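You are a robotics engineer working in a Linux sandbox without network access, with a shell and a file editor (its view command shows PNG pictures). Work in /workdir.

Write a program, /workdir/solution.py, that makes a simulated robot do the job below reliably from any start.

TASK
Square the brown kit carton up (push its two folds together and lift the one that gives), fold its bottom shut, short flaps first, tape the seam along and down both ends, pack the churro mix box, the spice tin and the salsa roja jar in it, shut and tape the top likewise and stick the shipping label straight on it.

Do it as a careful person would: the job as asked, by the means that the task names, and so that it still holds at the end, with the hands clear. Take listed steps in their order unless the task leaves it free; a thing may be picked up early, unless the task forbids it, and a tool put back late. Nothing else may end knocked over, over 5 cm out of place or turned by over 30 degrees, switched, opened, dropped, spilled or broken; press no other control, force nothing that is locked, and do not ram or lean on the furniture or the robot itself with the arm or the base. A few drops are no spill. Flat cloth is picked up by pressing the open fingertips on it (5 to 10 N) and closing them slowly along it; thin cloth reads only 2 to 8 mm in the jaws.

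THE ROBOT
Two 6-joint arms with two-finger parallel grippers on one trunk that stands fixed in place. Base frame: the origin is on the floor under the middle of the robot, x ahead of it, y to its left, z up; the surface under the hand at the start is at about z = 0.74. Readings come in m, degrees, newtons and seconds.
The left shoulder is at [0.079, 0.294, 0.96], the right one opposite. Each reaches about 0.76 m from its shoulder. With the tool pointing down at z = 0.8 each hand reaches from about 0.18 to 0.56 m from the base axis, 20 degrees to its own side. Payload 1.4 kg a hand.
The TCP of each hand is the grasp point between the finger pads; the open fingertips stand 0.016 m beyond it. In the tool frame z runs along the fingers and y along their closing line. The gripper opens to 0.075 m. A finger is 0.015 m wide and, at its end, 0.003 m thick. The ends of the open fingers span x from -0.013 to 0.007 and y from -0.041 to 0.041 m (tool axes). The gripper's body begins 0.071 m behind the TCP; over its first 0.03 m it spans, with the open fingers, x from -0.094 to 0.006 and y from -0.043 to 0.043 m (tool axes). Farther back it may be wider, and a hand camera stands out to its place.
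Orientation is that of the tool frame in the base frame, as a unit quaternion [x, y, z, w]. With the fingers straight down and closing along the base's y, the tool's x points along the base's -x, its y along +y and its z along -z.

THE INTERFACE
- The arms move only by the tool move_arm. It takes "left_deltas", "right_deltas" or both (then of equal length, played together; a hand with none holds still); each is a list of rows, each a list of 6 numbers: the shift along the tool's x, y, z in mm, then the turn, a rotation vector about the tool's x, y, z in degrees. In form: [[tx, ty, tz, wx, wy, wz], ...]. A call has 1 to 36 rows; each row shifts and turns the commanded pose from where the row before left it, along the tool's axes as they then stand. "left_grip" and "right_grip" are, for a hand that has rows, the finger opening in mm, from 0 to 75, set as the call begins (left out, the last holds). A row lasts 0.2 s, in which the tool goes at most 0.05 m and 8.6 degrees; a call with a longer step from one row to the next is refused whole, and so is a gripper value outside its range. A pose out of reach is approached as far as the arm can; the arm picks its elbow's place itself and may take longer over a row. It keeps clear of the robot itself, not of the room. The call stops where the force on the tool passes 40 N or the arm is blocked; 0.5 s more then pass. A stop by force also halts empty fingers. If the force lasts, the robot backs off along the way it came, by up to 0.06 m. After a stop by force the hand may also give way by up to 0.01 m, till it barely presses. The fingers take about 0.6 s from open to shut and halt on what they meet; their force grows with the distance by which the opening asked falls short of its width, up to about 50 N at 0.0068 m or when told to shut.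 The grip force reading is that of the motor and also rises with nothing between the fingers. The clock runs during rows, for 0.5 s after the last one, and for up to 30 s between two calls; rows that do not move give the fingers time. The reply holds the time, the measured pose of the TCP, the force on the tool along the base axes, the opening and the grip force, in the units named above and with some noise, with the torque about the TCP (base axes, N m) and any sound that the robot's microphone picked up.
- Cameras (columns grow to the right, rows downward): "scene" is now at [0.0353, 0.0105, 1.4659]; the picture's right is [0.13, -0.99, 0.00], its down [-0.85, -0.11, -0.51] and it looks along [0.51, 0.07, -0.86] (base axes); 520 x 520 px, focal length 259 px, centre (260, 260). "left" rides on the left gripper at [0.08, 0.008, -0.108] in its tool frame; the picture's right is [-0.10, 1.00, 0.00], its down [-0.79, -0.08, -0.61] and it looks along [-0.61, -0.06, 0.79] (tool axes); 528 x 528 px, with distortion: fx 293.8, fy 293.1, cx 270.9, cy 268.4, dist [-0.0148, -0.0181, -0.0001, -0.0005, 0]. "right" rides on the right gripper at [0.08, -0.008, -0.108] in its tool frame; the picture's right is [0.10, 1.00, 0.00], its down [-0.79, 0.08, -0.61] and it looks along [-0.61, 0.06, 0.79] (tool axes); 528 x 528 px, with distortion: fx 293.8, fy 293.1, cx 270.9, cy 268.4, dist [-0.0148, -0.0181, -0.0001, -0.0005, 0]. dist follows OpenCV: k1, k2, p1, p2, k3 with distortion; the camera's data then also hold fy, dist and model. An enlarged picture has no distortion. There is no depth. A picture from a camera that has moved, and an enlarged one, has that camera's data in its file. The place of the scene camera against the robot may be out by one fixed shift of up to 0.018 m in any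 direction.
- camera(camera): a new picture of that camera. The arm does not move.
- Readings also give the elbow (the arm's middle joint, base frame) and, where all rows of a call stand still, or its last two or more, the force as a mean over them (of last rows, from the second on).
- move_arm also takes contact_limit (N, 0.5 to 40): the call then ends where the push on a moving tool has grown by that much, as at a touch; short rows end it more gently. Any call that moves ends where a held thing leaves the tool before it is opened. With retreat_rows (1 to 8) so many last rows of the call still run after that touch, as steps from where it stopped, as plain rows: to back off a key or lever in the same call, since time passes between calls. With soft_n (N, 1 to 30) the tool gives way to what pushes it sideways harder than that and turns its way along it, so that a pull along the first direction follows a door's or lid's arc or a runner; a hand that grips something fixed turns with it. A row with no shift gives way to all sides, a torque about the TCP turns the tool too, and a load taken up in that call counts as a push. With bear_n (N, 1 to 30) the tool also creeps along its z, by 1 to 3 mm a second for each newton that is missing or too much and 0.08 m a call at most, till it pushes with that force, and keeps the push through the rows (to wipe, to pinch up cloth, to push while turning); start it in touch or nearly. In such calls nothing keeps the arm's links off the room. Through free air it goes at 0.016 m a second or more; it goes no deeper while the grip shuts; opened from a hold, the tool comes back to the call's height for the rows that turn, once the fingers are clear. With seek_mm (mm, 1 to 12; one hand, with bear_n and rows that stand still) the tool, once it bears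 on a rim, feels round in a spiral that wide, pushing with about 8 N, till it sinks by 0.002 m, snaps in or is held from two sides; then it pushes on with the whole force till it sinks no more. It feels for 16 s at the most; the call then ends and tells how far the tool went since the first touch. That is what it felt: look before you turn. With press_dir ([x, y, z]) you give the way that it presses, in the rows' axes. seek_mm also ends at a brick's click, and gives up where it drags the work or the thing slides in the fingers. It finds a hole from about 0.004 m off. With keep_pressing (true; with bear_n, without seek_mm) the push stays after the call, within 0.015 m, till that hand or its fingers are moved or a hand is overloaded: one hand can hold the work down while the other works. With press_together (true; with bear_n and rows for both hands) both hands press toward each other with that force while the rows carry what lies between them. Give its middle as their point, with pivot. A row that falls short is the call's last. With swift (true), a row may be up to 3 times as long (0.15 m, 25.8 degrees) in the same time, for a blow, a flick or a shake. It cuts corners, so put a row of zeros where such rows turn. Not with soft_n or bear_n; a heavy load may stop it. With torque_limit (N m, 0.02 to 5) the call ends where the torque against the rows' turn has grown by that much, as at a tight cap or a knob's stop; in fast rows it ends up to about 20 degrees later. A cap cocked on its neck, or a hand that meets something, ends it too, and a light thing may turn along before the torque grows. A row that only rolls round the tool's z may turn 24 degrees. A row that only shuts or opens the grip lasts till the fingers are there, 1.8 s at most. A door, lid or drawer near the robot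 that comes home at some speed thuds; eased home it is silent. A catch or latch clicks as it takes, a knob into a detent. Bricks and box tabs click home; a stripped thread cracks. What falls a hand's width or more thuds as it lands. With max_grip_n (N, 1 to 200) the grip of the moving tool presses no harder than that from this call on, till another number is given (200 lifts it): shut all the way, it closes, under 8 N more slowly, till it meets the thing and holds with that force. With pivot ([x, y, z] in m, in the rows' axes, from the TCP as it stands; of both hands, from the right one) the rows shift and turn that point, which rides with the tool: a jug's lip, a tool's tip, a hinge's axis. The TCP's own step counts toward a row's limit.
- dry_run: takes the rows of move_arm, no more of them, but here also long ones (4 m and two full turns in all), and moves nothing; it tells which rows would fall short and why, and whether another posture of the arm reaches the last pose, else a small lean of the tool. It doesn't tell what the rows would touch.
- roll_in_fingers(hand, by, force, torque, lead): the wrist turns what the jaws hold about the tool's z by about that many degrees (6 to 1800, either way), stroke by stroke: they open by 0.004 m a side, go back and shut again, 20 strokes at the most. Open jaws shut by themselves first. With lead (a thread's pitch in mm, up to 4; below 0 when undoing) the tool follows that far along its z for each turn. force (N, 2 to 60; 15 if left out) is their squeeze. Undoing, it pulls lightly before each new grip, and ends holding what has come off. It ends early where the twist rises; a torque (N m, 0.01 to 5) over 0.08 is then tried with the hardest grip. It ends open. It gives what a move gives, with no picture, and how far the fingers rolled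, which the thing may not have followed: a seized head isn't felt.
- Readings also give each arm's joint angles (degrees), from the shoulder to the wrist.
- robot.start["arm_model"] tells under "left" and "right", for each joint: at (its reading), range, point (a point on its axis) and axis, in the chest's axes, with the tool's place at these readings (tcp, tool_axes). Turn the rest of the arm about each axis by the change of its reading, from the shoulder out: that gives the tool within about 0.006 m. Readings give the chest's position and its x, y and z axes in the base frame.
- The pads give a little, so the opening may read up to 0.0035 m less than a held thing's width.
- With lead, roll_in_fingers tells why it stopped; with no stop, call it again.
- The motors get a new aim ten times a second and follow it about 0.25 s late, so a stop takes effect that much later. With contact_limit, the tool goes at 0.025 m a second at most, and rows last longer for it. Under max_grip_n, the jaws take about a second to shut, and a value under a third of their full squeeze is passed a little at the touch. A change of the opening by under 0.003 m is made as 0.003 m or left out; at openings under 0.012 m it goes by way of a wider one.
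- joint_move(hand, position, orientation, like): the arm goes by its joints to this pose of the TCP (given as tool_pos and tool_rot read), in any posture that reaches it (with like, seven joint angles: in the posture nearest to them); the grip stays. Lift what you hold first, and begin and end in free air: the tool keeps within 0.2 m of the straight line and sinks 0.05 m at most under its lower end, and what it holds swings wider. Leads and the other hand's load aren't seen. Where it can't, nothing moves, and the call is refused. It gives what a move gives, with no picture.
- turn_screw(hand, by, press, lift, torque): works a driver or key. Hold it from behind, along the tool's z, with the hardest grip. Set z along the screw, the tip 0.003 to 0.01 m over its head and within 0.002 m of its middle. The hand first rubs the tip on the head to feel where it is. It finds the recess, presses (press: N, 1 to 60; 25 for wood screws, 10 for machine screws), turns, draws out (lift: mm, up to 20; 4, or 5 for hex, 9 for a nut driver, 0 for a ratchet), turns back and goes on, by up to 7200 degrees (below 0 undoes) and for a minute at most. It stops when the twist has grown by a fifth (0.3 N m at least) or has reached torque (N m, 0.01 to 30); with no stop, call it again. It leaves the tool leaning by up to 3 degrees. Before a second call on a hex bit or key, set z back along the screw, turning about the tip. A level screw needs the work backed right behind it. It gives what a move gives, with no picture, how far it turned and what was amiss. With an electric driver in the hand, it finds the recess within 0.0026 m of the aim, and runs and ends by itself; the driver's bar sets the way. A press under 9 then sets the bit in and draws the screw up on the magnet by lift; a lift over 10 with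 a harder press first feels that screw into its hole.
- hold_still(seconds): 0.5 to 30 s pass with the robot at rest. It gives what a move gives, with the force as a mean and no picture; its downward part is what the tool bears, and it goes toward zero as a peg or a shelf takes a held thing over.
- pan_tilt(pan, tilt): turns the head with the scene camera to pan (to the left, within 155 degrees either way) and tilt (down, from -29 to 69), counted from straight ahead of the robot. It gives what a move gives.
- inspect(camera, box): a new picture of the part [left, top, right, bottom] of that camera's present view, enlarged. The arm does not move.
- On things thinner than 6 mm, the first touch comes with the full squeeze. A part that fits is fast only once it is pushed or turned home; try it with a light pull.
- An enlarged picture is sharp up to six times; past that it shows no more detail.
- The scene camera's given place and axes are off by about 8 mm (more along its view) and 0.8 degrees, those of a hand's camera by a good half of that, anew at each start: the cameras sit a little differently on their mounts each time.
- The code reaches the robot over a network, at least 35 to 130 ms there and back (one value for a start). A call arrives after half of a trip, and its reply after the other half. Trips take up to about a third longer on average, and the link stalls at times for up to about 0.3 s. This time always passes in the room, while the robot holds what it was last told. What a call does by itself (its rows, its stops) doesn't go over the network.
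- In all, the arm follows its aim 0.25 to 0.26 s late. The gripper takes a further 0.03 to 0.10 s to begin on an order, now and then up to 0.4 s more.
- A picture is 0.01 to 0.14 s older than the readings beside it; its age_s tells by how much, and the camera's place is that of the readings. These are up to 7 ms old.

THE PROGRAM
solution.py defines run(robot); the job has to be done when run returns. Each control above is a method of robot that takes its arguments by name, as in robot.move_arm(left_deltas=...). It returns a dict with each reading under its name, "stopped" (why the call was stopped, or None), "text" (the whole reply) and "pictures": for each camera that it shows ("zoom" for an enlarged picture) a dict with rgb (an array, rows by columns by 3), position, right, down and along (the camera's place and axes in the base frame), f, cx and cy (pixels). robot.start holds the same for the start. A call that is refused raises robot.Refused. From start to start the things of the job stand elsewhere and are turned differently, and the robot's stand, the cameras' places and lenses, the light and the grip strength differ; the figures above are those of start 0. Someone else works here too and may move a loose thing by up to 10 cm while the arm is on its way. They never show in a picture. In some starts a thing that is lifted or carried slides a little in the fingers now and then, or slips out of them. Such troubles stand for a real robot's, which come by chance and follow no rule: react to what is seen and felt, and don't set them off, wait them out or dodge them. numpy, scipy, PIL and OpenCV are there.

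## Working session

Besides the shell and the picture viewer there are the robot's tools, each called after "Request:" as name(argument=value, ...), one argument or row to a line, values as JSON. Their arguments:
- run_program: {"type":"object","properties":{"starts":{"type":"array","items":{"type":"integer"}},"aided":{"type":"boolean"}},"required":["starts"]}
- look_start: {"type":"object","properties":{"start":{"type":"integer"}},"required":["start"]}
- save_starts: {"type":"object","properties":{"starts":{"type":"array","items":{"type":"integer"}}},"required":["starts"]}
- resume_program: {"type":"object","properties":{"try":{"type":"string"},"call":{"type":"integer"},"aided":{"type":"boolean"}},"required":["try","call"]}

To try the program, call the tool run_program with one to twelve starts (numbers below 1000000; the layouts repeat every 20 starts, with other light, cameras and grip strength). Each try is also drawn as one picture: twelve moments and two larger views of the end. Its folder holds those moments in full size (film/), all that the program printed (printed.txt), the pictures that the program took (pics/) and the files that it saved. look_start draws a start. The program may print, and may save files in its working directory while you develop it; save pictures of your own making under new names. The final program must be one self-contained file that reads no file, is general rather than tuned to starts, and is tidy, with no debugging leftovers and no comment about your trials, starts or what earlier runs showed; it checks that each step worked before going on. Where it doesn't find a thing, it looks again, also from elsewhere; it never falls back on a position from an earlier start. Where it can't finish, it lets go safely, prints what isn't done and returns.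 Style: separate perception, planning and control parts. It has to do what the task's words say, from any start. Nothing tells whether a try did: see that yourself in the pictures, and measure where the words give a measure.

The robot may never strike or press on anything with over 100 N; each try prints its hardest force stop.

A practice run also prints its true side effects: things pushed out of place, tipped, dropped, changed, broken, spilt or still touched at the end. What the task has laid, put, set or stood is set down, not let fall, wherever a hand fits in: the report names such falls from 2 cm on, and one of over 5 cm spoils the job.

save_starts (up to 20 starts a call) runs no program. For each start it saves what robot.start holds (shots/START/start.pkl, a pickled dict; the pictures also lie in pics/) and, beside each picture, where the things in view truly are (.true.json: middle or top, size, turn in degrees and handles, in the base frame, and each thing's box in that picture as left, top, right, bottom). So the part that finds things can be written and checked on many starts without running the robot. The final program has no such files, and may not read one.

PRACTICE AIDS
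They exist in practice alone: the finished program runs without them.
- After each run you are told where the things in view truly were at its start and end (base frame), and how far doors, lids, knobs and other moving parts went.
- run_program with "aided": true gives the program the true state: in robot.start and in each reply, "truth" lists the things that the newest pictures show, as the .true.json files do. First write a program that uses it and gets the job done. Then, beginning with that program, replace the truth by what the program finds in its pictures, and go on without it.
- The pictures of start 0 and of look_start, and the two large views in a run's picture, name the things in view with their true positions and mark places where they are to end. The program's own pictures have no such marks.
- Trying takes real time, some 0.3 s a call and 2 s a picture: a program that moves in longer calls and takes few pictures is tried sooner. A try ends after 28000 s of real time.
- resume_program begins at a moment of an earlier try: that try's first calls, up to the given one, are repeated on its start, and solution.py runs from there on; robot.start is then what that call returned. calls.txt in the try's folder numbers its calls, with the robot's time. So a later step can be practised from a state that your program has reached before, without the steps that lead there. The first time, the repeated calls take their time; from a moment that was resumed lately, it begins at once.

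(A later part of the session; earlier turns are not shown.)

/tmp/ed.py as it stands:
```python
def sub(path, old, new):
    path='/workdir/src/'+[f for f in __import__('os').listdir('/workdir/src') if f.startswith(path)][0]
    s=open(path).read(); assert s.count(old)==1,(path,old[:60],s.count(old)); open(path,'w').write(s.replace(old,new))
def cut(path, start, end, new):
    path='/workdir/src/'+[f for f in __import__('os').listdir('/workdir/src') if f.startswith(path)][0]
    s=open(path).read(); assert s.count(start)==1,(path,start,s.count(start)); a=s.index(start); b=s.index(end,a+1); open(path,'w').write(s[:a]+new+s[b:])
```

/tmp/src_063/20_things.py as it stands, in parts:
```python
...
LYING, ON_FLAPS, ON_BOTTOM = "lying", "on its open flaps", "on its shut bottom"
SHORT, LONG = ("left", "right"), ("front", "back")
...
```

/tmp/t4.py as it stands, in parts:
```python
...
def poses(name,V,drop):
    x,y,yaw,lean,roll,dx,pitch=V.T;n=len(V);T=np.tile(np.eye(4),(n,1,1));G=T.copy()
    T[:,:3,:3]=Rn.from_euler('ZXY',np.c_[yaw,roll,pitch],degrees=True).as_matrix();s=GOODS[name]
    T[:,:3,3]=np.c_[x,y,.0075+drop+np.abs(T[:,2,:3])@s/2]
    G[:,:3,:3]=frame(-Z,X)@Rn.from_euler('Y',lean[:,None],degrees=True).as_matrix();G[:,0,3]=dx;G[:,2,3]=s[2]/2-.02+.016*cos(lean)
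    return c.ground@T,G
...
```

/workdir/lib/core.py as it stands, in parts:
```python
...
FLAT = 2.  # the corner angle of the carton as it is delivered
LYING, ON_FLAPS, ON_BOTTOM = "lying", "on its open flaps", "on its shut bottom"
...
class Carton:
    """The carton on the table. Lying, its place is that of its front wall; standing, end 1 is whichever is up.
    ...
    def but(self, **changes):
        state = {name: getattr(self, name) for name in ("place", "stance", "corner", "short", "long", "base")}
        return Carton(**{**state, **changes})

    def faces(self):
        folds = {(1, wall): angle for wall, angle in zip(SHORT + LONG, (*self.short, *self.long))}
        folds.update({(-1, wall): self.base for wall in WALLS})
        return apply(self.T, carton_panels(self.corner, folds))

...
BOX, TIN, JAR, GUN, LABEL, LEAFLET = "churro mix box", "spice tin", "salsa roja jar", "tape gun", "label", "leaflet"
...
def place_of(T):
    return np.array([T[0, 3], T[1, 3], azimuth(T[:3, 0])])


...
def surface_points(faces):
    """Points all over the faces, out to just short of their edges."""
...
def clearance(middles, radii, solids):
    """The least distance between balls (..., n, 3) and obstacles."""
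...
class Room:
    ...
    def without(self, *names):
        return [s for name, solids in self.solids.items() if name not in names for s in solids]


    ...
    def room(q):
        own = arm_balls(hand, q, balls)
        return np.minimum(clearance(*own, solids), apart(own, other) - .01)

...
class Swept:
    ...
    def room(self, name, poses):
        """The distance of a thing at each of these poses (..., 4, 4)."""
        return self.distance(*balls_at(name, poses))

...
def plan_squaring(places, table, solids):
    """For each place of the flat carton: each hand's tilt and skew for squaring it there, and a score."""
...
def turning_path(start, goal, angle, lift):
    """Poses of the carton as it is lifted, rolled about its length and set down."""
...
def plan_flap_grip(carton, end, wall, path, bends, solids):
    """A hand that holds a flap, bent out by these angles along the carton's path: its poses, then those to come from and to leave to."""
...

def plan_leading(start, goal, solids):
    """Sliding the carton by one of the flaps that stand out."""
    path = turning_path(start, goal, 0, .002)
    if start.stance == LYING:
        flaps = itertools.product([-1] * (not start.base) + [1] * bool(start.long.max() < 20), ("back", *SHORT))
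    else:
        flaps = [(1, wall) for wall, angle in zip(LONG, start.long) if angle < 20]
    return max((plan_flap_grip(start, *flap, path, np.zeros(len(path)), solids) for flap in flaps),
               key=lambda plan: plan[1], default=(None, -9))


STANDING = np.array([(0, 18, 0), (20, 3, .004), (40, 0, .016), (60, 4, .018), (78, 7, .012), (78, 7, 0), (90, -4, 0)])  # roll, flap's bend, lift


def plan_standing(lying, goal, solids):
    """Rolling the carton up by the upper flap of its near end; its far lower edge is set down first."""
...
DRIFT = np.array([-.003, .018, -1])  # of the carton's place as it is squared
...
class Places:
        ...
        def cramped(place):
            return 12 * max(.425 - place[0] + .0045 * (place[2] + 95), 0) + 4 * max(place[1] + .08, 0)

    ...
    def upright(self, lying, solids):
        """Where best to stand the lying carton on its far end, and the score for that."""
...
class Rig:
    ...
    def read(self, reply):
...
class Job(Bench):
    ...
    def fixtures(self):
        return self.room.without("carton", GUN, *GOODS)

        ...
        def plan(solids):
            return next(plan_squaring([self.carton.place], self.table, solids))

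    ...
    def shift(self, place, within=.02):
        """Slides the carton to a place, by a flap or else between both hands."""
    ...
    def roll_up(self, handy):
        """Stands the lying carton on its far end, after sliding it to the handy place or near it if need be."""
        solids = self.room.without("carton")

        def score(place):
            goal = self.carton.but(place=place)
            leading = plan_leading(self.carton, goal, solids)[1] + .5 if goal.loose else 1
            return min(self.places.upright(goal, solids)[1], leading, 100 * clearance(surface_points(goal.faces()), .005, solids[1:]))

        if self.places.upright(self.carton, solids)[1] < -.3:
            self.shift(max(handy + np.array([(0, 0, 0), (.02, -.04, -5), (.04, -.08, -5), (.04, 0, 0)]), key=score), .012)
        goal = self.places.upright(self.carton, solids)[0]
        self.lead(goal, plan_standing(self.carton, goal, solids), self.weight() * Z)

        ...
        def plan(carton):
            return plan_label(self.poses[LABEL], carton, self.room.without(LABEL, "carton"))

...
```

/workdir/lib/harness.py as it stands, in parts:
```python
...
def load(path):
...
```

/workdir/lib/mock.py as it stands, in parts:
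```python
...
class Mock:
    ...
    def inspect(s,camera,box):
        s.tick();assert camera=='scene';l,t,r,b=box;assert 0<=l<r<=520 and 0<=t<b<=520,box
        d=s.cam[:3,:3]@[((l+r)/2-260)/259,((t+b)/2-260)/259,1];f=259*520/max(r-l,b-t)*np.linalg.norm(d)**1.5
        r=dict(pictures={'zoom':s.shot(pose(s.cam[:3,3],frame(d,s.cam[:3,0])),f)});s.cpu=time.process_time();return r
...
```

```bash
cd /workdir; cut -c1-220 runs/063_start23/log.txt | head -70; cat src/58_places.py
```

```text
[21 21s]  confirm churr True [386 64 -128] [-4 -7 -0]
[21 21s]  confirm salsa True [424 221 -82] [-4 -10 0]
[21 21s]  confirm tape  True [352 -602 -14] [-17 -3 0]
[21 21s]  confirm label True [528 71 -71] [-8 -10 -1]
[21 21s]  confirm spice found [265 29 -169] [-5 -9 -0]
[21 21s] DONE 0 finding the things
[24 57s]  confirm churr True [384 62 -130] [-6 -9 -2]
[33 69s]  confirm churr True [301 270 -120] [-6 -7 -1]
[35 74s]  confirm spice True [263 32 -171] [-7 -6 -2]
[44 86s]  confirm spice True [459 312 -179] [-7 -4 -1]
[47 93s]  see slide_flat/expect_carton 0.81 lying [376 -149 -62] c2 [0 0 0 0] err [-8 -6 -1] c2 [0 - 0 0]
[50 101s]  see square_up/slide_flat 0.77 lying [377 -120 -81] c2 [0 0 0 0] err [-8 -5 -1] c2 [0 - 0 0]
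[52 106s]  see slide_flat/expect_carton 0.86 lying [377 -121 -81] c2 [0 0 0 0] err [-8 -6 -1] c2 [0 - 0 0]
[55 113s]  see square_up/slide_flat 0.83 lying [374 -114 -85] c2 [0 0 0 0] err [-8 -7 -1] c2 [0 - 0 0]
[58 116s]  confirm tape  True [353 -607 -14] [-16 -8 0]
[67 128s]  confirm tape  True [517 -447 -90] [-15 -5 0]
[70 132s]  see break_open/expect_carton 0.80 lying [374 -114 -85] c2 [0 0 0 0] err [-8 -7 -1] c2 [0 - 0 0]
[78 153s]  see square_up/square 0.75 lying [361 -90 -86] c90 [0 0 0 0] err [-7 -6 -1] c90 [1 -0 -0 0]
[78 153s] DONE 1 squaring the carton
[78 153s] FAIL roll_up/shift/lead/planned there is no way to take the carton by a flap
[82 167s]  see whole/recover 0.71 lying [361 -91 -86] c91 [0 0 0 0] err [-7 -7 -1] c90 [1 -0 -0 0]
[82 167s] FAIL roll_up/shift/lead/planned there is no way to take the carton by a flap
[84 177s]  see whole/recover 0.68 lying [360 -91 -86] c90 [0 0 0 0] err [-8 -7 -1] c90 [1 -0 -0 0]
[84 177s] FAIL roll_up/shift/lead/planned there is no way to take the carton by a flap
[86 187s]  see whole/recover 0.72 lying [361 -91 -86] c91 [0 0 0 0] err [-7 -7 -1] c90 [1 -0 -0 0]
[86 187s] FAIL roll_up/shift/lead/planned there is no way to take the carton by a flap
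[88 199s]  see whole/recover 0.74 lying [361 -91 -86] c90 [0 0 0 0] err [-7 -7 -1] c90 [1 -0 -0 0]
[88 199s] FAIL roll_up/shift/lead/planned there is no way to take the carton by a flap
[90 211s]  see whole/recover 0.69 lying [360 -90 -86] c90 [0 0 0 0] err [-8 -6 -1] c90 [1 -0 -0 0]
[90 211s] FAIL roll_up/shift/lead/planned there is no way to take the carton by a flap
[92 221s]  see whole/recover 0.73 lying [361 -91 -86] c90 [0 0 0 0] err [-7 -7 -1] c90 [1 -0 -0 0]
[92 221s] FAIL roll_up/shift/lead/planned there is no way to take the carton by a flap
Traceback (most recent call last):
  File "/workdir/lib/core.py", line 2904, in shift
    self.lead(goal, plan, self.weight() / 2 * unit(goal.T[:3, 3] - self.carton.T[:3, 3]))
    ~~~~~~~~~^^^^^^^^^^^^^^^^^^^^^^^^^^^^^^^^^^^^^^^^^^^^^^^^^^^^^^^^^^^^^^^^^^^^^^^^^^^^
  File "/workdir/lib/core.py", line 2885, in lead
    hand, (*poses, entry, exit) = planned(*plan, "take the carton by a flap")
                                  ~~~~~~~^^^^^^^^^^^^^^^^^^^^^^^^^^^^^^^^^^^^
  File "/workdir/lib/core.py", line 2316, in planned
    raise NoWay(f"there is no way to {what}")
core.NoWay: there is no way to take the carton by a flap
[96 234s]  confirm tape  True [517 -448 -90] [-15 -6 -0]
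[105 246s]  confirm tape  True [360 -612 -14] [-16 -11 -0]
[107 249s] end


# ======================================================================================
# Planning: where on the table each part of the job is done
# ======================================================================================

DRIFT = np.array([-.003, .018, -1])  # of the carton's place as it is squared


def plan_with(plan, *arguments, solids, gun):
    """A plan that keeps off the gun if it can."""
    result, score = plan(*arguments, solids + gun)
    return result if score > .1 else plan(*arguments, solids)[0]


def squaring_sweep(carton, styles):
    return Swept([(hand, poses, 0) for hand, poses in squaring_strokes(carton.but(corner=FLAT), styles).items()])


def standing_sweep(lying, goal, solids, gun):
    hand, poses = plan_with(plan_standing, lying, goal, solids=solids, gun=gun)
    return Swept([(hand, poses, LEADING_GAP)], [lying, goal, lying.but(place=goal.place)])


def laying_sweep(start, lying, solids, gun):
    poses, lengthwise, width = plan_with(plan_turning, start, lying, -90, solids=solids, gun=gun)
    return Swept([(hand, [shifted(T, -SIDE[hand] * off * along) for T, along in zip(poses[hand], lengthwise) for off in (0, .03)],
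                   width * (hand == LEFT)) for hand in HANDS], [start, lying])


class Places:
    """The carton's places for each part of the job, and what is swept over before and after the bottom is taped."""

    def __init__(self, flat, table, solids, gun):
        front, self.flat = table[0], flat.place
        self.taping = np.array([max(.445, front + .105), -.14, -88])
        self.labelling = [self.taping, self.taping + [0, -.05, 20], self.taping + [0, -.075, 3], self.taping + [0, .065, 3]]
        packings = [Carton((x, y, -90), ON_BOTTOM) for y in (-.035, -.06, -.01) for x in {max(x, front + .1) for x in (.4, .37)}]
        self.packing = max(packings, key=lambda carton: 5 * roominess(carton) + carton.place[0] / 100
                           + min(clearance(surface_points(carton.faces()), 0, solids[1:]), .055)).place
        self.folding = [self.taping, self.taping + [-.01, .005, 3], *(np.array([self.packing[0], y, yaw]) for y, yaw in ((-.1, -80), (-.1, -70), (-.16, -75)))]

        def turning_over(place):
            lying = Carton(place, short=90, long=90)
            scores = plan_turning(lying.but(stance=ON_FLAPS), lying, -90, solids)[1], self.upright(lying, solids)[1]
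            return min(*scores, .4) - 3 * lying.off(self.taping)

        shifts = [(0, 0, 0), (0, -.015, -5), (0, .015, -1), (0, -.05, -5), (-.03, -.05, -7), (-.03, -.08, -11), (0, -.085, -9)]
        self.turning = max((np.maximum(self.taping + shift, [front + .1, -1, -180]) for shift in shifts), key=turning_over)

        def ranked(places, obstacles, cost):
            plans = [(score - 1.5 * flat.off(place) - .1 * (flat.off(place) > 0) - cost(place), np.array(place), styles, score)
                     for place, (styles, score) in zip(places, plan_squaring(places, table, obstacles))]
            return sorted(plans, key=lambda plan: -plan[0])

        def unwieldy(place):
            return -np.mean([np.clip(self.upright(Carton(place + DRIFT + shift), solids)[1], -1.5, .5) for shift in (0, [-.012, 0, 4])])

        def cramped(place):
            return 12 * max(.425 - place[0] + .0045 * (place[2] + 95), 0) + 4 * max(place[1] + .08, 0)

        grid = itertools.product(np.arange(.37, .51, .03), np.arange(-.23, .02, .03), (-108, -102, -95, -88))
        best = ranked([flat.place, *grid], solids, cramped)[:16]
        costs = {tuple(plan[1]): unwieldy(plan[1]) for plan in best}
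        plans = ranked(list(costs), solids, lambda place: costs[place] + .4) + ranked(list(costs), solids + gun, costs.get)
        rank, self.squaring, styles, self.squaring_score = max(plans, key=lambda plan: plan[0])
        if rank < -3:
            raise Failure("there is no place to square the carton")
        self.early = Swept(cartons=[flat.but(place=place) for place in sliding_way(flat, self.squaring, solids)])
        self.early += squaring_sweep(Carton(self.squaring), styles)
        lying = Carton(self.squaring + DRIFT)
        self.early += standing_sweep(lying, self.upright(lying, solids)[0], solids, gun) + Swept(cartons=[Carton(self.taping, ON_FLAPS)])
        self.late = self.turning_over_sweep(solids, [])

    def upright(self, lying, solids):
        """Where best to stand the lying carton on its far end, and the score for that."""
        others = [(self.packing[0], y, yaw) for y, yaw in ((-.1, -80), (-.04, -78), (-.1, -70), (-.16, -75), (-.05, -68))]
        plans = []
        for place in [self.taping if lying.loose else self.packing, *others]:
            goal = Carton(place, ON_FLAPS if lying.loose else ON_BOTTOM)
            plans.append((goal, plan_standing(lying, goal, solids)[1] - .15 * bool(plans)))
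            if plans[-1][1] > .55:
                break
        return max(plans, key=lambda plan: plan[1])

    def turning_over_sweep(self, solids, gun):
        lying = Carton(self.turning, short=90, long=90)
        return (laying_sweep(lying.but(stance=ON_FLAPS), lying, solids, gun) + standing_sweep(lying, self.upright(lying, solids)[0], solids, gun)
                + Swept(cartons=[Carton(self.packing, ON_BOTTOM)]))
```

```bash
cd /workdir; cat > /tmp/d23.py <<'E'
import sys;sys.path.insert(0,'/workdir/lib')
from harness import *
import core,time
job,_,_=pickle.load(open('runs/063_start23/ck_1.pkl','rb'))
c=job.carton;P=job.places
print('carton',c.place,'squaring',P.squaring,'packing',P.packing,'taping',P.taping,'table',job.table)
for n,T in job.poses.items(): print(n,place_of(T).round(3))
solids=job.room.without('carton')
print(job.room.solids.keys())
for name,ss in (('all',solids),('fixtures',job.fixtures())):
    print(name,'upright here',P.upright(c,ss)[0].place,P.upright(c,ss)[1],'planned',P.upright(Carton(P.squaring+DRIFT),ss)[1])
    for d in [(0, 0, 0), (.02, -.04, -5), (.04, -.08, -5), (.04, 0, 0)]:
        place=P.squaring+DRIFT+d;goal=c.but(place=place)
        print('  ',d,'lead %.2f'%plan_leading(c,goal,ss)[1],'upright %.2f'%P.upright(goal,ss)[1],'room %.3f'%clearance(surface_points(goal.faces()), .005, ss[1:]))
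    for wall in ('back','left','right'):
      for end in (-1,1):
        path=turning_path(c,c.but(place=P.squaring+DRIFT),0,.002)
        print(wall,end,plan_flap_grip(c,end,wall,path,np.zeros(len(path)),ss)[1])
E
python /tmp/d23.py; ls runs/063_start23/ | head -40; ls runs/063_start23/film
```

```text
carton [  0.361  -0.09  -85.63 ] squaring [  0.37  -0.11 -88.  ] packing [  0.37  -0.06 -90.  ] taping [  0.445  -0.14  -88.   ] table (np.float64(0.20000000000000004), np.float64(0.3500000000000012), np.float64(-0.8899999999999999))
churro mix box [   0.301    0.27  -119.643]
salsa roja jar [  0.424   0.221 -82.053]
tape gun [  0.517  -0.447 -89.927]
label [  0.528   0.071 -70.705]
spice tin [   0.459    0.312 -179.361]
dict_keys(['table', 'robot', 'leaflet', 'carton', 'salsa roja jar', 'label', 'feeder', 'churro mix box', 'spice tin', 'tape gun'])
all upright here [  0.445  -0.14  -88.   ] -9.0 planned -9.0
   (0, 0, 0) lead -9.00 upright -9.00 room -0.003
   (0.02, -0.04, -5) lead -9.00 upright -9.00 room 0.025
   (0.04, -0.08, -5) lead -9.00 upright -0.44 room 0.065
   (0.04, 0, 0) lead -9.00 upright -9.00 room -0.020
back -1 -9.0
back 1 -9.0
left -1 -9.0
left 1 -9.0
right -1 -9.0
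right 1 -9.0
fixtures upright here [  0.445  -0.14  -88.   ] -9.0 planned -9.0
   (0, 0, 0) lead -9.00 upright -9.00 room -0.003
   (0.02, -0.04, -5) lead -9.00 upright -9.00 room 0.025
   (0.04, -0.08, -5) lead -9.00 upright -0.44 room 0.065
   (0.04, 0, 0) lead -9.00 upright -9.00 room -0.020
back -1 -9.0
back 1 -9.0
left -1 -9.0
left 1 -9.0
right -1 -9.0
right 1 -9.0
calls.txt
ck_0.pkl
ck_1.pkl
film
film.png
log.txt
pics
printed.txt
solution.py
trace.txt
view_004.pkl
view_005.pkl
view_006.pkl
view_008.pkl
view_009.pkl
view_011.pkl
view_012.pkl
view_014.pkl
view_015.pkl
view_017.pkl
view_018.pkl
view_020.pkl
view_021.pkl
view_024.pkl
view_033.pkl
view_035.pkl
view_044.pkl
view_047.pkl
view_050.pkl
view_052.pkl
view_055.pkl
view_058.pkl
view_067.pkl
view_070.pkl
view_078.pkl
view_082.pkl
view_084.pkl
view_086.pkl
view_088.pkl
view_090.pkl
00_0s.png
01_12s.png
02_61s.png
03_74s.png
04_84s.png
05_106s.png
06_120s.png
07_141s.png
08_163s.png
09_187s.png
10_231s.png
11_249s.png
```

View /workdir/runs/063_start23/film/08_163s.png

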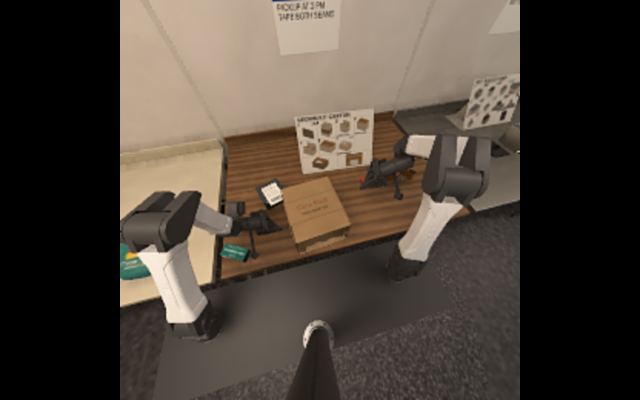

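```bash
cd /workdir; cat src/50_room.py src/52_handling.py
```

```text
# ======================================================================================
# Planning: clearance and routes
# ======================================================================================

NO_BALLS = np.zeros((0, 4))
PLATFORM = [(pose([.145, 0, .873]), np.array([.005, .43, .02])), (pose([.045, 0, .873]), np.array([.105, .2, .02]))]  # under the shoulders
PEDESTAL = PLATFORM + [(pose([0, 0, .9]), np.array([.06, .06, .6])), (pose([.03, .01, 1.5]), np.array([.09, .12, .09]))]


class Aim:
    """A tool pose, with the force that a point of the tool is to exert there."""

    def __init__(self, T, force=(0, 0, 0), at=fingertip()):
        self.T, self.force, self.at = T, np.array(force, float), at

    def toward(self, other, t):
        return Aim(between(self.T, other.T, t), self.force * (1 - t) + other.force * t, other.at)


def solid(T, size, middle=(0, 0, 0)):
    """An obstacle: a pose and half sizes."""
    return T @ pose(middle), np.asarray(size) / 2


def sheets(faces):
    """Obstacles for boards with these faces."""
    solids = []
    for a, b, c, d in faces:
        axes = frame(np.cross(b - a, d - a), b - a)
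        solids.append(solid(pose((a + c) / 2, axes), [np.linalg.norm(b - a), np.linalg.norm(d - a), BOARD]))
    return solids


UNKNOWN = [solid(pose([.7, -.1, TABLE]), [1.1, 2.2, .16]), solid(pose([.9, -.2, TABLE]), [.5, 1., .62])]


def leaflet_solids(place):
    foot = planar(*place, TABLE) @ pose([0, 0, 0], rot(X, -LEAFLET_LEAN))
    return [solid(foot, [LEAFLET_SIZE[0], .06, LEAFLET_SIZE[1]], [0, .03, LEAFLET_SIZE[1] / 2])]


def thing_solids(name, T):
    if name == GUN:
        return [solid(T, HANDLE), solid(T, [.1, .1, .058], ROLL), solid(T, [.075, .06, .058], [.21, -.02, 0]),
                solid(T, [.07, .05, .01], [.06, .02, -.024])]
    if name == LABEL:
        return [solid(T, LABEL_SIZE + [0, 0, .004])]
    return [solid(T, GOODS[name])]


def thing_balls(name, T):
    """A thing as balls, in the frame in which it has the pose T."""
    if name == GUN:
        balls = [(x, 0, 0, .017) for x in (-.045, -.015, .015, .045)]
        balls += [(*(ROLL + .03 * heading(a)), .028) for a in range(0, 360, 45)]
        balls += [(*(p + z * Z), .012) for p in (ROLLER, (.215, -.01, 0), (.195, -.02, 0)) for z in (-.017, 0, .017)]
    else:
        size = LABEL_SIZE + .004 if name == LABEL else GOODS[name]
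        radius = size.min() / 2
        balls = [(*((size / 2 - radius) * [x, y, 0]), radius) for x in (-1, 0, 1) for y in (-1, 0, 1)]
    balls = np.array(balls)
    return np.c_[apply(T, balls[:, :3]), balls[:, 3]]


def clearance(middles, radii, solids):
    """The least distance between balls (..., n, 3) and obstacles."""
    least = np.full(middles.shape[:-2], 1.)
    for T, half in solids:
        over = np.abs((middles - T[:3, 3]) @ T[:3, :3]) - half
        distance = np.sqrt((np.maximum(over, 0) ** 2).sum(-1)) + np.minimum(over.max(-1), 0)
        least = np.minimum(least, (distance - radii).min(-1))
    return least


def apart(first, second):
    """The least distance between two sets of balls."""
    (a, a_radii), (b, b_radii) = first, second
    square = (a * a).sum(-1)[..., :, None] + (b * b).sum(-1)[..., None, :] - 2 * a @ np.swapaxes(b, -1, -2)
    return (np.sqrt(np.maximum(square, 0)) - a_radii[:, None] - b_radii).min((-1, -2))


class Room:
    """The obstacles by name."""

    def __init__(self):
        self.solids = {"table": [solid(pose([.7, -.1, TABLE - .058]), [1.1, 2.2, .1])], "robot": PEDESTAL}

    def without(self, *names):
        return [s for name, solids in self.solids.items() if name not in names for s in solids]


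def ease(hand, poses, balls, solids):
    """For tool poses (..., 4, 4): the joints' margin and the clearance of the arm."""
    q, margin = inverse(hand, poses)
    clear = np.full(margin.shape, -1.)
    if (margin > 0).any():
        clear[margin > 0] = clearance(*arm_balls(hand, q[margin > 0], balls), solids)
    return margin, clear


def merit(hand, strokes, balls, solids, enough=.02):
    """For strokes (n, steps, 4, 4): positive where all steps are in reach and clear, 1 where they amply are."""
    strokes = np.asarray(strokes)
    result = np.minimum((inverse(hand, strokes)[1].min(-1) - 3) / 12, 1)
    for part in np.array_split(np.flatnonzero(result > 0), 1 + len(result) * strokes.shape[1] // 2000):
        if len(part):
            result[part] = np.minimum(result[part], ease(hand, strokes[part], balls, solids)[1].min(-1) / enough)
    return result


def joint_line(hand, a, b, step=.02):
    """Joint angles from a to b, so close that no part of the arm jumps farther than the step."""
    travel = np.radians(np.abs(b - a)) @ [.5, .5, .4, .28, .22, .14]
    return np.linspace(a, b, 2 + int(travel / step))


def find_route(hand, start, goal, balls, solids, other, known=(), ample=.025):
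    """Joint waypoints from start to goal that keep clear of the obstacles and of the other arm's balls; known ones are tried too."""
    def room(q):
        own = arm_balls(hand, q, balls)
        return np.minimum(clearance(*own, solids), apart(own, other) - .01)

    ends = np.array([start, goal])
    end_room, end_tools = room(ends), forward(hand, ends)

    def passable(q):
        away = np.linalg.norm(forward(hand, q)[:, None, :3, 3] - end_tools[:, :3, 3], axis=-1)
        return room(q) >= np.minimum((end_room - .003 + .15 * away).min(1), ample)

    if passable(joint_line(hand, start, goal)).all():
        return [start, goal]
    random = np.random.default_rng(0)
    near = [shifted(backed(T, back), up * Z) for T in end_tools for back in (0, .05, .1) for up in (0, .05, .11, .2)]
    q, margin = inverse(hand, np.array(near))
    nodes = np.vstack([ends, q[margin > 1], rest_angles(hand), *known])
    blocked = set()
    for count in (30, 80, 150):
        mixes = start + (goal - start) * random.uniform(-.1, 1.1, (count, 6)) + random.normal(0, 1, (count, 6)) * [15, 20, 20, 25, 20, 20]
        mixes = np.clip(mixes, LIMITS[:, 0] + 3, LIMITS[:, 1] - 3)
        mixes = mixes[np.abs(inverse(hand, forward(hand, mixes))[0] - mixes).max(1) < .1]
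        nodes = np.vstack([nodes, mixes[passable(mixes)]])
        cost = np.linalg.norm((nodes[:, None] - nodes) * [1.5, 1.5, 1.2, .8, .7, .5], axis=-1) + 15
        queue, done = [(cost[0, 1], 0., [0])], set()
        for _ in range(400):
            if not queue:
                break
            _, length, path = heapq.heappop(queue)
            last, leg = path[-1], tuple(path[-2:])
            if last in done or leg in blocked:
                continue
            if len(leg) == 2 and not passable(joint_line(hand, *nodes[list(leg)])).all():
                blocked.add(leg)
                continue
            if last == 1:
                return list(nodes[path])
            done.add(last)
            for k in set(range(len(nodes))) - done:
                heapq.heappush(queue, (length + cost[last, k] + cost[k, 1] * (k != 1), length + cost[last, k], path + [k]))
    if ample > .02:
        return find_route(hand, start, goal, balls, solids, other, known, .012)
    raise Failure(f"no clear way for the {hand} arm")


def rest_pose(hand):
    """Where a hand waits, out of the way and of the cameras' sight."""
    out = heading(55 * SIDE[hand])
    return pose([.06, .3 * SIDE[hand], 1.03] + .27 * out, frame(-Z + .15 * out, -out))


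def rest_angles(hand):
    return inverse(hand, rest_pose(hand))[0]


# ======================================================================================
# Planning: looking, picking and placing
# ======================================================================================

EYE, SIGHT = np.array([.08, 0, -.108]), unit([-.27, 0, 1])  # the hand camera and its freest line of sight
APPROACH = .07
FROM_HANDLE = np.array([-.02, 0, 0])  # a fallen gun is taken this much farther from its side plate
WEIGHTS = {BOX: 1.4, TIN: .7, JAR: 1.4, GUN: 4.5, LABEL: 0}
SQUEEZES = {BOX: 12, TIN: 12, JAR: 15, GUN: 200}


def look_poses(hand, target, solids, count, other=None):
    """Poses on the hand's own side, clear of the other arm, from which it sees the target, with the wrist set most differently."""
    random = np.random.default_rng(0)
    sights = unit(random.normal(0, .5, (1200, 3)) * [1, 1, 0] - Z)
    poses = np.array([placed(frame(sight, heading(random.uniform(0, 360))) @ frame(SIGHT, X).T, EYE,
                             target - random.uniform(.32, .45) * sight) for sight in sights])
    poses = poses[SIDE[hand] * (poses[:, 1, 3] - target[1]) > 0]
    poses = poses[merit(hand, poses[:, None], hand_balls(OPEN), solids, .04) > .9]
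    if other and len(poses):
        poses = poses[apart(arm_balls(hand, inverse(hand, poses)[0], hand_balls(OPEN)), other) > .05]
    if len(poses) < count:
        raise Failure(f"the {hand} hand finds no place to look from")
    wrists = inverse(hand, poses)[0][:, 3:] * [1, 1, .6]
    chosen = [np.linalg.norm(wrists - wrists.mean(0), axis=1).argmin()]
    while len(chosen) < count:
        chosen.append(np.linalg.norm(wrists[:, None] - wrists[chosen], axis=-1).min(1).argmax())
    return poses[sorted(chosen, key=lambda k: wrists[k, 2])]


def gun_grasp(side, lean, roll=0):
    """A grasp on the gun's handle; side 1 has the hand's camera toward the roller."""
    return pose([.04, 0, -.004], rot(X, roll) @ rot(Y, -lean) @ frame(-Z, side * X))


def grasps(name):
    """Tool poses on a thing, in its frame, and how much each is disliked."""
    if name == GUN:
        choices = [(gun_grasp(side, lean, roll), abs(lean) / 150 + abs(roll) / 25)
                   for side in (-1, 1) for lean in range(-20, 61, 10) for roll in (0, -8, 8, -16, 16)]
    else:
        height = .023 - GOODS[name][2] / 2
        choices = [(pose(height * Z, frame(-Z, heading(yaw)) @ rot(X, roll) @ rot(Y, lean)), abs(lean) / 150 + abs(roll) / 25)
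                   for yaw in range(0, 360, 20 if name == JAR else 180) for roll in ((0,) if name == JAR else (-10, 0, 10))
                   for lean in (-45, -30, -15, 0, 12, 24)]
    return np.array([grasp for grasp, _ in choices]), np.array([dislike for _, dislike in choices])


def handling(hand, poses, grips, solids):
    """The merit (poses, grips) of taking or leaving a thing at each pose with each grasp."""
    at = (poses[:, None] @ grips).reshape(-1, 4, 4)
    strokes = np.stack([at, at @ pose(-APPROACH * Z), pose(.04 * Z) @ at], 1)
    return merit(hand, strokes, hand_balls(OPEN), solids, .012).reshape(len(poses), len(grips))


def effort(goals, start, turning=1 / 300):
    """A cost for carrying a thing from its start to each goal."""
    turns = wrap(np.degrees(np.arctan2(goals[:, 1, 0], goals[:, 0, 0])) - azimuth(start[:3, 0]))
    return 2 * np.linalg.norm(goals[:, :3, 3] - start[:3, 3], axis=1) + turning * np.abs(turns)


def plan_transfer(name, start, goals, costs, solids, hands=HANDS):
    """The best hand, grasp and goal for carrying a thing from start to one of the goals."""
    grips, dislikes = grasps(name)
    quarters = quarters_rolled(start)
    grips = pose(FROM_HANDLE * (name == GUN and quarters != 0), rot(X, -90 * quarters)) @ grips
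    picks = {hand: handling(hand, start[None], grips, solids)[0] for hand in hands}
    order, best, plan = np.argsort(costs)[:500], -np.inf, None
    for first, hand in itertools.product(range(0, len(order), 25), hands):
        some = order[first:first + 25]
        usable = np.flatnonzero((picks[hand] > 0) & (picks[hand] - dislikes - costs[some[0]] > best))
        if len(usable):
            merits = np.minimum(handling(hand, goals[some], grips[usable], solids), picks[hand][usable])
            scores = np.where(merits > 0, merits - dislikes[usable] - costs[some, None], -np.inf)
            goal, grip = np.unravel_index(scores.argmax(), scores.shape)
            if scores.max() > best:
                best, plan = scores.max(), (hand, grips[usable[grip]], goals[some[goal]])
    if plan is None:
        raise Failure(f"no way to carry the {name}")
    return plan


def balls_at(name, poses):
    balls = thing_balls(name, np.eye(4))
    return balls[:, :3] @ np.swapaxes(poses[..., :3, :3], -1, -2) + poses[..., None, :3, 3], balls[:, 3]


def free_places(name, near, table, solids, swept, reach=.4):
    """Poses on the table at which a thing is clear of the obstacles and of all that will pass."""
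    front, left, right = table
    step, yaws = {GUN: (.04, range(0, 360, 15)), JAR: (.015, [0])}.get(name, (.02, range(0, 360, 30)))
    poses = np.array([resting(name, x, y, yaw) for x in np.arange(front + .04, .68, step) for y in np.arange(left - .04, right, -step)
                      if np.hypot(x - near[0], y - near[1]) < reach for yaw in yaws])
    middles, radii = balls_at(name, poses)
    keep = ((middles[..., :2] - radii[:, None] > [front + .01, right + .01]) & (middles[..., 1:2] + radii[:, None] < left - .01)).all((1, 2))
    keep[keep] = swept.distance(middles[keep], radii) > .012
    keep[keep] = clearance(middles[keep], radii, solids) > .015
    return poses[keep]


class Swept:
    """What will pass over the table: the arms on their strokes (hand, poses, opening), and the carton."""

    def __init__(self, strokes=(), cartons=()):
        self.strokes, self.cartons = list(strokes), list(cartons)

    def __add__(self, other):
        return Swept(self.strokes + other.strokes, self.cartons + other.cartons)

    @staticmethod
    def cells(points):
        return np.round((points[..., :2] - GRID[0, 0, :2]) / GRID_STEP).astype(int)

    def arms(self, wider=0.):
        return [arm_balls(hand, inverse(hand, np.array(poses))[0], hand_balls(width + wider)) for hand, poses, width in self.strokes]

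    def distance(self, middles, radii):
        """How far a thing of these balls (..., n, 3) lies from all that passes lower than its top."""
        top, free = (middles[..., 2] + radii).max(initial=TABLE) + .01, np.ones(GRID.shape[:2], np.uint8)
        for passing, sizes in self.arms(.03):
            sections = sizes ** 2 - np.maximum(passing[..., 2] - top, 0) ** 2
            for (i, j), section in zip(self.cells(passing[sections > 0]), sections[sections > 0]):
                cv2.circle(free, (int(j), int(i)), int(np.sqrt(section) / GRID_STEP + .5), 0, -1)
        for carton in self.cartons:
            cv2.fillConvexPoly(free, cv2.convexHull(self.cells(carton.faces().reshape(-1, 3))[:, ::-1].astype(np.int32)), 0)
        cells = np.clip(self.cells(middles), 0, np.array(free.shape) - 1)
        return (cv2.distanceTransform(free, cv2.DIST_L2, 5)[cells[..., 0], cells[..., 1]] * GRID_STEP - radii).min(-1)

    def room(self, name, poses):
        """The distance of a thing at each of these poses (..., 4, 4)."""
        return self.distance(*balls_at(name, poses))

    def hits(self, name, T):
        return (Swept(cartons=self.cartons).room(name, T) < .004
                or any(clearance(*balls, thing_solids(name, T)).min() < .003 for balls in self.arms()))
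```

```bash
cd /workdir; cat > /tmp/d23b.py <<'E'
import sys;sys.path.insert(0,'/workdir/lib')
from harness import *
import core,time,inspect,textwrap
src=inspect.getsource(core.Places).replace("        rank, self.squaring,","""        for p in best: print('  ',p[1].round(2),'rank %.2f score %.2f unw %.2f cramped %.2f'%(p[0],p[3],costs[tuple(p[1])],cramped(p[1])))
        rank, self.squaring,""")
g=dict(core.__dict__);exec(src,g)
for s in sys.argv[1:]:
    job,_,_=pickle.load(open(f'runs/063_start{s}/ck_0.pkl','rb'))
    print(s,job.carton.place,job.table,place_of(job.poses[LABEL]))
    t=time.time();P=g['Places'](job.carton.but(corner=FLAT), job.table, job.fixtures(), job.room.solids[GUN]);print(P.squaring,P.turning,P.packing,time.time()-t)
E
python /tmp/d23b.py 23 10; grep -h "DONE 1\|DONE 2\|square_up/square" runs/0{5[5-9],6[0-3]}_start{3,23}/log.txt | cut -c1-120; ls -d runs/*_start3 runs/*_start23
```

```text
23 [  0.375  -0.149 -61.955] (np.float64(0.20000000000000004), np.float64(0.3500000000000012), np.float64(-0.8899999999999999)) [  0.528   0.071 -70.705]
   [   0.37   -0.23 -108.  ] rank 1.38 score 1.66 unw 1.50 cramped 0.00
   [   0.37   -0.2  -102.  ] rank 1.14 score 1.66 unw 1.50 cramped 0.28
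   [   0.4    -0.23 -102.  ] rank 1.02 score 1.29 unw 0.97 cramped 0.00
   [  0.4  -0.2 -95. ] rank 1.00 score 1.53 unw 0.97 cramped 0.30
   [   0.37   -0.23 -102.  ] rank 0.98 score 1.53 unw 1.50 cramped 0.28
   [   0.37   -0.17 -102.  ] rank 0.93 score 1.44 unw 1.50 cramped 0.28
   [  0.37  -0.11 -95.  ] rank 0.90 score 1.78 unw 1.50 cramped 0.66
   [  0.37  -0.17 -95.  ] rank 0.86 score 1.73 unw 1.50 cramped 0.66
   [  0.4   -0.23 -95.  ] rank 0.84 score 1.40 unw 1.50 cramped 0.30
   [  0.37  -0.14 -95.  ] rank 0.80 score 1.66 unw 1.50 cramped 0.66
   [  0.37  -0.2  -95.  ] rank 0.79 score 1.68 unw 1.50 cramped 0.66
   [  0.37  -0.23 -95.  ] rank 0.70 score 1.62 unw 1.50 cramped 0.66
   [  0.4   -0.14 -88.  ] rank 0.66 score 1.53 unw 1.50 cramped 0.68
   [  0.4   -0.17 -88.  ] rank 0.66 score 1.53 unw 1.50 cramped 0.68
   [  0.37  -0.11 -88.  ] rank 0.57 score 1.81 unw 1.50 cramped 1.04
   [  0.37  -0.08 -95.  ] rank 0.53 score 1.43 unw 1.50 cramped 0.66
[  0.37  -0.11 -88.  ] [  0.415  -0.19  -95.   ] [  0.37  -0.06 -90.  ] 38.39722514152527
10 [  0.308  -0.098 -78.035] (np.float64(0.19500000000000003), np.float64(0.4400000000000013), np.float64(-0.7649999999999998)) [   0.494    0.179 -125.188]
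   [   0.37   -0.2  -108.  ] rank 1.53 score 1.83 unw 1.50 cramped 0.00
   [   0.37   -0.17 -108.  ] rank 1.51 score 1.78 unw 1.50 cramped 0.00
   [   0.4   -0.2 -102. ] rank 1.49 score 1.81 unw 0.90 cramped 0.00
   [   0.37   -0.23 -108.  ] rank 1.47 score 1.81 unw 1.50 cramped 0.00
   [   0.4    -0.23 -108.  ] rank 1.45 score 1.81 unw 0.90 cramped 0.00
   [   0.43   -0.23 -108.  ] rank 1.37 score 1.76 unw -0.11 cramped 0.00
   [  0.43  -0.2  -95.  ] rank 1.34 score 1.68 unw 0.94 cramped 0.00
   [   0.4   -0.2 -108. ] rank 1.33 score 1.66 unw 0.72 cramped 0.00
   [   0.4    -0.23 -102.  ] rank 1.33 score 1.68 unw 0.97 cramped 0.00
   [   0.43   -0.2  -102.  ] rank 1.31 score 1.66 unw -0.01 cramped 0.00
   [   0.43   -0.23 -102.  ] rank 1.30 score 1.68 unw 0.57 cramped 0.00
   [   0.46   -0.23 -102.  ] rank 1.27 score 1.68 unw -0.43 cramped 0.00
   [   0.46   -0.23 -108.  ] rank 1.24 score 1.66 unw -0.49 cramped 0.00
   [   0.37   -0.2  -102.  ] rank 1.23 score 1.81 unw 1.50 cramped 0.28
   [   0.46   -0.2  -108.  ] rank 1.20 score 1.59 unw -0.50 cramped 0.00
   [   0.4    -0.17 -102.  ] rank 1.15 score 1.44 unw 0.94 cramped 0.00
[   0.46   -0.23 -108.  ] [  0.415  -0.19  -95.   ] [  0.37  -0.06 -90.  ] 37.63611626625061
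[50 107s]  see square_up/square 0.84 lying [376 -211 -105] c90 [0 0 0 0] err [-10 -8 0] c89 [0 -0 0 0]
[50 107s] DONE 1 squaring the carton
[60 130s] DONE 2 standing it bottom up
[78 153s]  see square_up/square 0.75 lying [361 -90 -86] c90 [0 0 0 0] err [-7 -6 -1] c90 [1 -0 -0 0]
[78 153s] DONE 1 squaring the carton
runs/020_start3
runs/021_start3
runs/048_start3
runs/051_start3
runs/055_start3
runs/059_start23
runs/063_start23grep: runs/06[0-3]_start3/log.txt: No such file or directory
```

```bash
cd /workdir; cat > /tmp/d23c.py <<'E'
import sys;sys.path.insert(0,'/workdir/lib')
from harness import *
import core,time
job,_,_=pickle.load(open('runs/063_start23/ck_1.pkl','rb'))
P=job.places;solids=job.fixtures()
for n in ('leaflet','feeder'): print(n,[(place_of(T).round(3),h.round(3)) for T,h in job.room.solids[n]])
t=time.time()
for yaw in (-108,-102,-95,-88):
  for x in (.37,.4,.43,.46):
    row=[]
    for y in (-.26,-.23,-.2,-.17,-.14):
        place=np.array([x,y,yaw]);st,sc=next(plan_squaring([place],job.table,solids))
        c=Carton(place+DRIFT)
        up=plan_standing(c,Carton(P.taping,ON_FLAPS),solids)[1] if sc>-9 else -9
        row.append('%5.2f/%5.2f'%(sc,up))
    print(yaw,x,' '.join(row),'%.0f'%(time.time()-t),flush=True)
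E
python /tmp/d23c.py; sed -n '/DONE 1/,/DONE 2/p' runs/059_start23/log.txt | cut -c1-200
```

```text
leaflet [(array([  0.725,  -0.313, -94.881]), array([0.21, 0.03, 0.15]))]
feeder [(array([  0.552,   0.08 , -70.705]), array([0.06 , 0.059, 0.038]))]
-108 0.37  1.53/-9.00  1.66/-9.00 -8.10/-9.00 -8.00/-9.00 -8.00/-9.00 1
-108 0.4  1.31/-9.00 -8.12/-9.00 -8.12/-9.00 -8.00/-9.00 -8.00/-9.00 1
-108 0.43 -8.25/-9.00 -8.12/-9.00 -8.12/-9.00 -8.00/-9.00 -8.00/-9.00 2
-108 0.46 -8.25/-9.00 -8.12/-9.00 -8.12/-9.00 -8.00/-9.00 -8.00/-9.00 2
-102 0.37  1.66/-9.00  1.53/-9.00  1.66/-9.00  1.44/-9.00 -8.00/-9.00 3
-102 0.4  1.53/-9.00  1.29/-9.00 -8.12/-9.00 -8.12/-9.00 -8.00/-9.00 3
-102 0.43  0.96/-9.00 -8.25/-9.00 -8.12/-9.00 -8.12/-9.00 -8.00/-9.00 4
-102 0.46 -8.25/-9.00 -8.25/-9.00 -8.25/-9.00 -8.12/-9.00 -8.12/-9.00 4
-95 0.37  0.90/-9.00  1.62/-9.00  1.68/-9.00  1.73/-9.00  1.66/-9.00 5
-95 0.4  0.69/-9.00  1.40/-9.00  1.53/-9.00  0.68/-9.00 -8.12/-9.00 5
-95 0.43 -8.22/-9.00 -8.53/-9.00 -8.25/-9.00 -8.25/-9.00 -8.12/-9.00 6
-95 0.46 -8.74/-9.00 -8.80/-9.00 -8.25/-9.00 -8.25/-9.00 -8.14/-9.00 6
-88 0.37 -8.07/-9.00 -8.07/-9.00  1.40/-9.00  1.68/-9.00  1.68/-9.00 7
-88 0.4 -8.07/-9.00 -8.07/-9.00  1.19/-9.00  1.53/-9.00  1.53/-9.00 7
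-88 0.43 -8.07/-9.00 -8.22/-9.00  0.45/-9.00 -8.25/-9.00 -8.25/-9.00 8
-88 0.46 -8.22/-9.00 -18.00/-9.00 -18.00/-9.00 -8.62/-9.00 -8.25/-9.00 8
```

```bash
cd /workdir; cat > /tmp/d23d.py <<'E'
import sys;sys.path.insert(0,'/workdir/lib')
from harness import *
import core,time
job,_,_=pickle.load(open('runs/063_start23/ck_1.pkl','rb'))
P=job.places;solids=job.fixtures()
t=time.time()
others = [P.taping]+[(P.packing[0], y, yaw) for y, yaw in ((-.1, -80), (-.04, -78), (-.1, -70), (-.16, -75), (-.05, -68))]
for yaw in (-108,-98,-88):
  for x in (.37,.4,.43,.46):
    row=[]
    for y in (-.24,-.19,-.14):
        place=np.array([x,y,yaw])
        c=Carton(place)
        ups=[plan_standing(c,Carton(o,ON_FLAPS),solids) for o in others]
        k=np.argmax([u[1] for u in ups])
        lead=plan_leading(c,c.but(place=(.45,-.2,-98)),solids)
        row.append('up %5.2f g%d %s lead %5.2f %s |'%(ups[k][1],k,ups[k][0][0][0],lead[1],lead[0][0][0]))
    print(yaw,x,' '.join(row),'%.0f'%(time.time()-t),flush=True)
E
python /tmp/d23d.py; sed -n '/DONE 1/,/DONE 2/p' runs/055_start3/log.txt | cut -c1-200
```

```text
-108 0.37 up -9.00 g0 l lead -9.00 l | up -9.00 g0 l lead -9.00 l | up -9.00 g0 l lead -9.00 l | 3
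-108 0.4 up -0.29 g4 r lead -9.00 l | up  0.15 g1 r lead -9.00 l | up  0.08 g5 l lead -9.00 l | 6
-108 0.43 up  0.56 g2 l lead -9.00 l | up  0.71 g3 l lead -9.00 l | up  0.71 g3 l lead -9.00 l | 10
-108 0.46 up  0.56 g2 l lead -9.00 l | up  0.71 g3 l lead -9.00 l | up  0.73 g5 l lead -9.00 l | 13
-98 0.37 up -9.00 g0 l lead -9.00 l | up -9.00 g0 l lead -9.00 l | up -9.00 g0 l lead -9.00 l | 16
-98 0.4 up -9.00 g0 l lead -9.00 l | up -0.29 g4 r lead -9.00 l | up -0.12 g1 r lead -9.00 l | 20
-98 0.43 up  0.12 g1 l lead -9.00 l | up  0.19 g1 l lead -9.00 l | up  0.34 g1 l lead -9.00 l | 24
-98 0.46 up  0.43 g2 l lead -9.00 l | up  0.61 g2 l lead -9.00 l | up  0.71 g5 l lead -9.00 l | 28
-88 0.37 up -9.00 g0 l lead -9.00 l | up -9.00 g0 l lead -9.00 l | up -9.00 g0 l lead -9.00 l | 31
-88 0.4 up -9.00 g0 l lead -9.00 l | up -9.00 g0 l lead -9.00 l | up -9.00 g0 l lead -9.00 l | 35
-88 0.43 up -9.00 g0 l lead -9.00 l | up -9.00 g0 l lead -9.00 l | up -0.28 g1 l lead -9.00 l | 39
-88 0.46 up  0.22 g2 l lead -9.00 l | up  0.48 g5 l lead -9.00 l | up  0.57 g5 l lead -9.00 l | 43
[50 107s] DONE 1 squaring the carton
[54 119s]  see lead/expect_carton 0.81 lying [376 -210 -105] c89 [0 0 0 0] err [-10 -7 0] c89 [0 -0 0 0]
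[60 130s]  see roll_up/lead 0.72 on its op [427 -149 -86] c90 [0 0 0 0] err [-2 -11 -2] c87 [0 -0 1 0]
[60 130s] DONE 2 standing it bottom up
```

```bash
cd /workdir; cat > /tmp/d23e.py <<'E'
import sys;sys.path.insert(0,'/workdir/lib')
from harness import *
import core,time
job,_,_=pickle.load(open('runs/063_start23/ck_1.pkl','rb'))
P=job.places;solids=job.fixtures()
t=time.time()
for yaw in (-108,-98,-88):
  for x in (.36,.38,.4):
    row=[]
    for y in (-.22,-.16,-.09):
        c=Carton((x,y,yaw));goal=c.but(place=(.44,-.2,-104))
        path=turning_path(c,goal,0,.002)
        row.append(' '.join('%5.2f'%plan_flap_grip(c,-1,'back',path,np.full(len(path),b),solids)[1] for b in (0,18,26,34))+' |')
    print(yaw,x,' '.join(row),'%.0f'%(time.time()-t),flush=True)
E
python /tmp/d23e.py
```

```text
-108 0.36 -9.00 -9.00 -9.00  0.44 | -9.00 -9.00 -9.00  0.43 | -9.00 -9.00 -9.00  0.36 | 2
-108 0.38 -9.00 -9.00  1.00  1.00 | -9.00 -0.31 -0.21  0.83 | -9.00 -0.05 -0.25  0.79 | 4
-108 0.4 -9.00  0.99  1.00  1.00 | -9.00  0.14  1.00  1.00 | -9.00  0.08  0.36  0.94 | 6
-98 0.36 -9.00 -9.00 -9.00  0.23 | -9.00 -9.00 -9.00  0.21 | -9.00 -9.00 -9.00 -0.14 | 8
-98 0.38 -9.00 -9.00  0.45  0.76 | -9.00 -9.00 -9.00  0.67 | -9.00 -9.00 -9.00  0.49 | 10
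-98 0.4 -9.00  0.28  0.91  1.00 | -9.00  0.21  1.00  1.00 | -9.00 -9.00  0.27  0.94 | 12
-88 0.36 -9.00 -9.00 -9.00  0.37 | -9.00 -9.00 -9.00  0.25 | -9.00 -9.00 -9.00  0.05 | 13
-88 0.38 -9.00 -9.00 -9.00  0.61 | -9.00 -9.00 -0.18  0.41 | -9.00 -9.00 -9.00  0.43 | 14
-88 0.4 -9.00 -0.18  0.56  0.79 | -9.00 -0.12  0.99  1.00 | -9.00 -0.21  0.71  0.99 | 15
```

```bash
cd /workdir; cat > /tmp/e2.py <<'E'
exec(open('/tmp/ed.py').read())
sub('58','return 12 * max(.425 - place[0] + .0045 * (place[2] + 95), 0) + 4','return 22 * max(.443 - place[0] + .0033 * (place[2] + 95), 0) + 4')
sub('58','np.arange(-.23, .02, .03)','np.arange(-.26, .02, .03)')
cut('54','def plan_leading(start, goal, solids):','STANDING = ','''def plan_leading(start, goal, solids):
    """Sliding the carton by one of the flaps that stand out; one that points at the robot may have to be bent up for it."""
    path = turning_path(start, goal, 0, .002)
    if start.stance == LYING:
        flaps = list(itertools.product([-1] * (not start.base) + [1] * bool(start.long.max() < 20), ("back", *SHORT), [0]))
        flaps += [(-1, "back", bend) for bend in (18, 26, 34) if not start.base]
    else:
        flaps = [(1, wall, 0) for wall, angle in zip(LONG, start.long) if angle < 20]
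    plans = [plan_flap_grip(start, end, wall, path, np.full(len(path), bend), solids) for end, wall, bend in flaps]
    return max(((plan, score - (score > -9) * max(bend - 15, 0) / 25) for (plan, score), (_, _, bend) in zip(plans, flaps)),
               key=lambda plan: plan[1], default=(None, -9))


''')
sub('80','''            self.shift(max(handy + np.array([(0, 0, 0), (.02, -.04, -5), (.04, -.08, -5), (.04, 0, 0)]), key=score), .012)
''','''            self.shift(max([handy, handy + [.02, -.04, -5], handy + [.04, 0, 0], *ROLLING_PLACES], key=score), .012)
''')
sub('58','''DRIFT = np.array([-.003, .018, -1])  # of the carton's place as it is squared
''','''DRIFT = np.array([-.003, .018, -1])  # of the carton's place as it is squared
ROLLING_PLACES = np.array([(.445, -.19, -103), (.44, -.24, -106), (.46, -.14, -96)])  # where the near flap is easy to take
''')
E
python /tmp/e2.py; ./mk.sh; grep -n "base" src/20_things.py; for l in $(seq 0 19); do ls -d runs/*_start{$l,$((l+20)),$((l+40))}/ck_0.pkl 2>/dev/null | sort | tail -1; done
```

```text
46:    short and long are the angles of the flaps at end 1, base is that of all flaps at the other end.
49:    def __init__(self, place, stance=LYING, corner=90., short=0., long=0., base=0.):
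52:        self.base = 90. if stance == ON_BOTTOM else base
53:        self.loose = self.base < 45 and self.long.min() < 45
62:        state = {name: getattr(self, name) for name in ("place", "stance", "corner", "short", "long", "base")}
67:        folds.update({(-1, wall): self.base for wall in WALLS})
runs/063_start20/ck_0.pkl
runs/057_start1/ck_0.pkl
runs/061_start2/ck_0.pkl
runs/063_start23/ck_0.pkl
runs/063_start24/ck_0.pkl
runs/063_start5/ck_0.pkl
runs/063_start6/ck_0.pkl
runs/061_start7/ck_0.pkl
runs/059_start8/ck_0.pkl
runs/059_start9/ck_0.pkl
runs/063_start10/ck_0.pkl
runs/063_start31/ck_0.pkl
runs/063_start32/ck_0.pkl
runs/063_start13/ck_0.pkl
runs/059_start14/ck_0.pkl
runs/063_start35/ck_0.pkl
runs/059_start16/ck_0.pkl
runs/061_start17/ck_0.pkl
runs/063_start38/ck_0.pkl
runs/063_start39/ck_0.pkl
```

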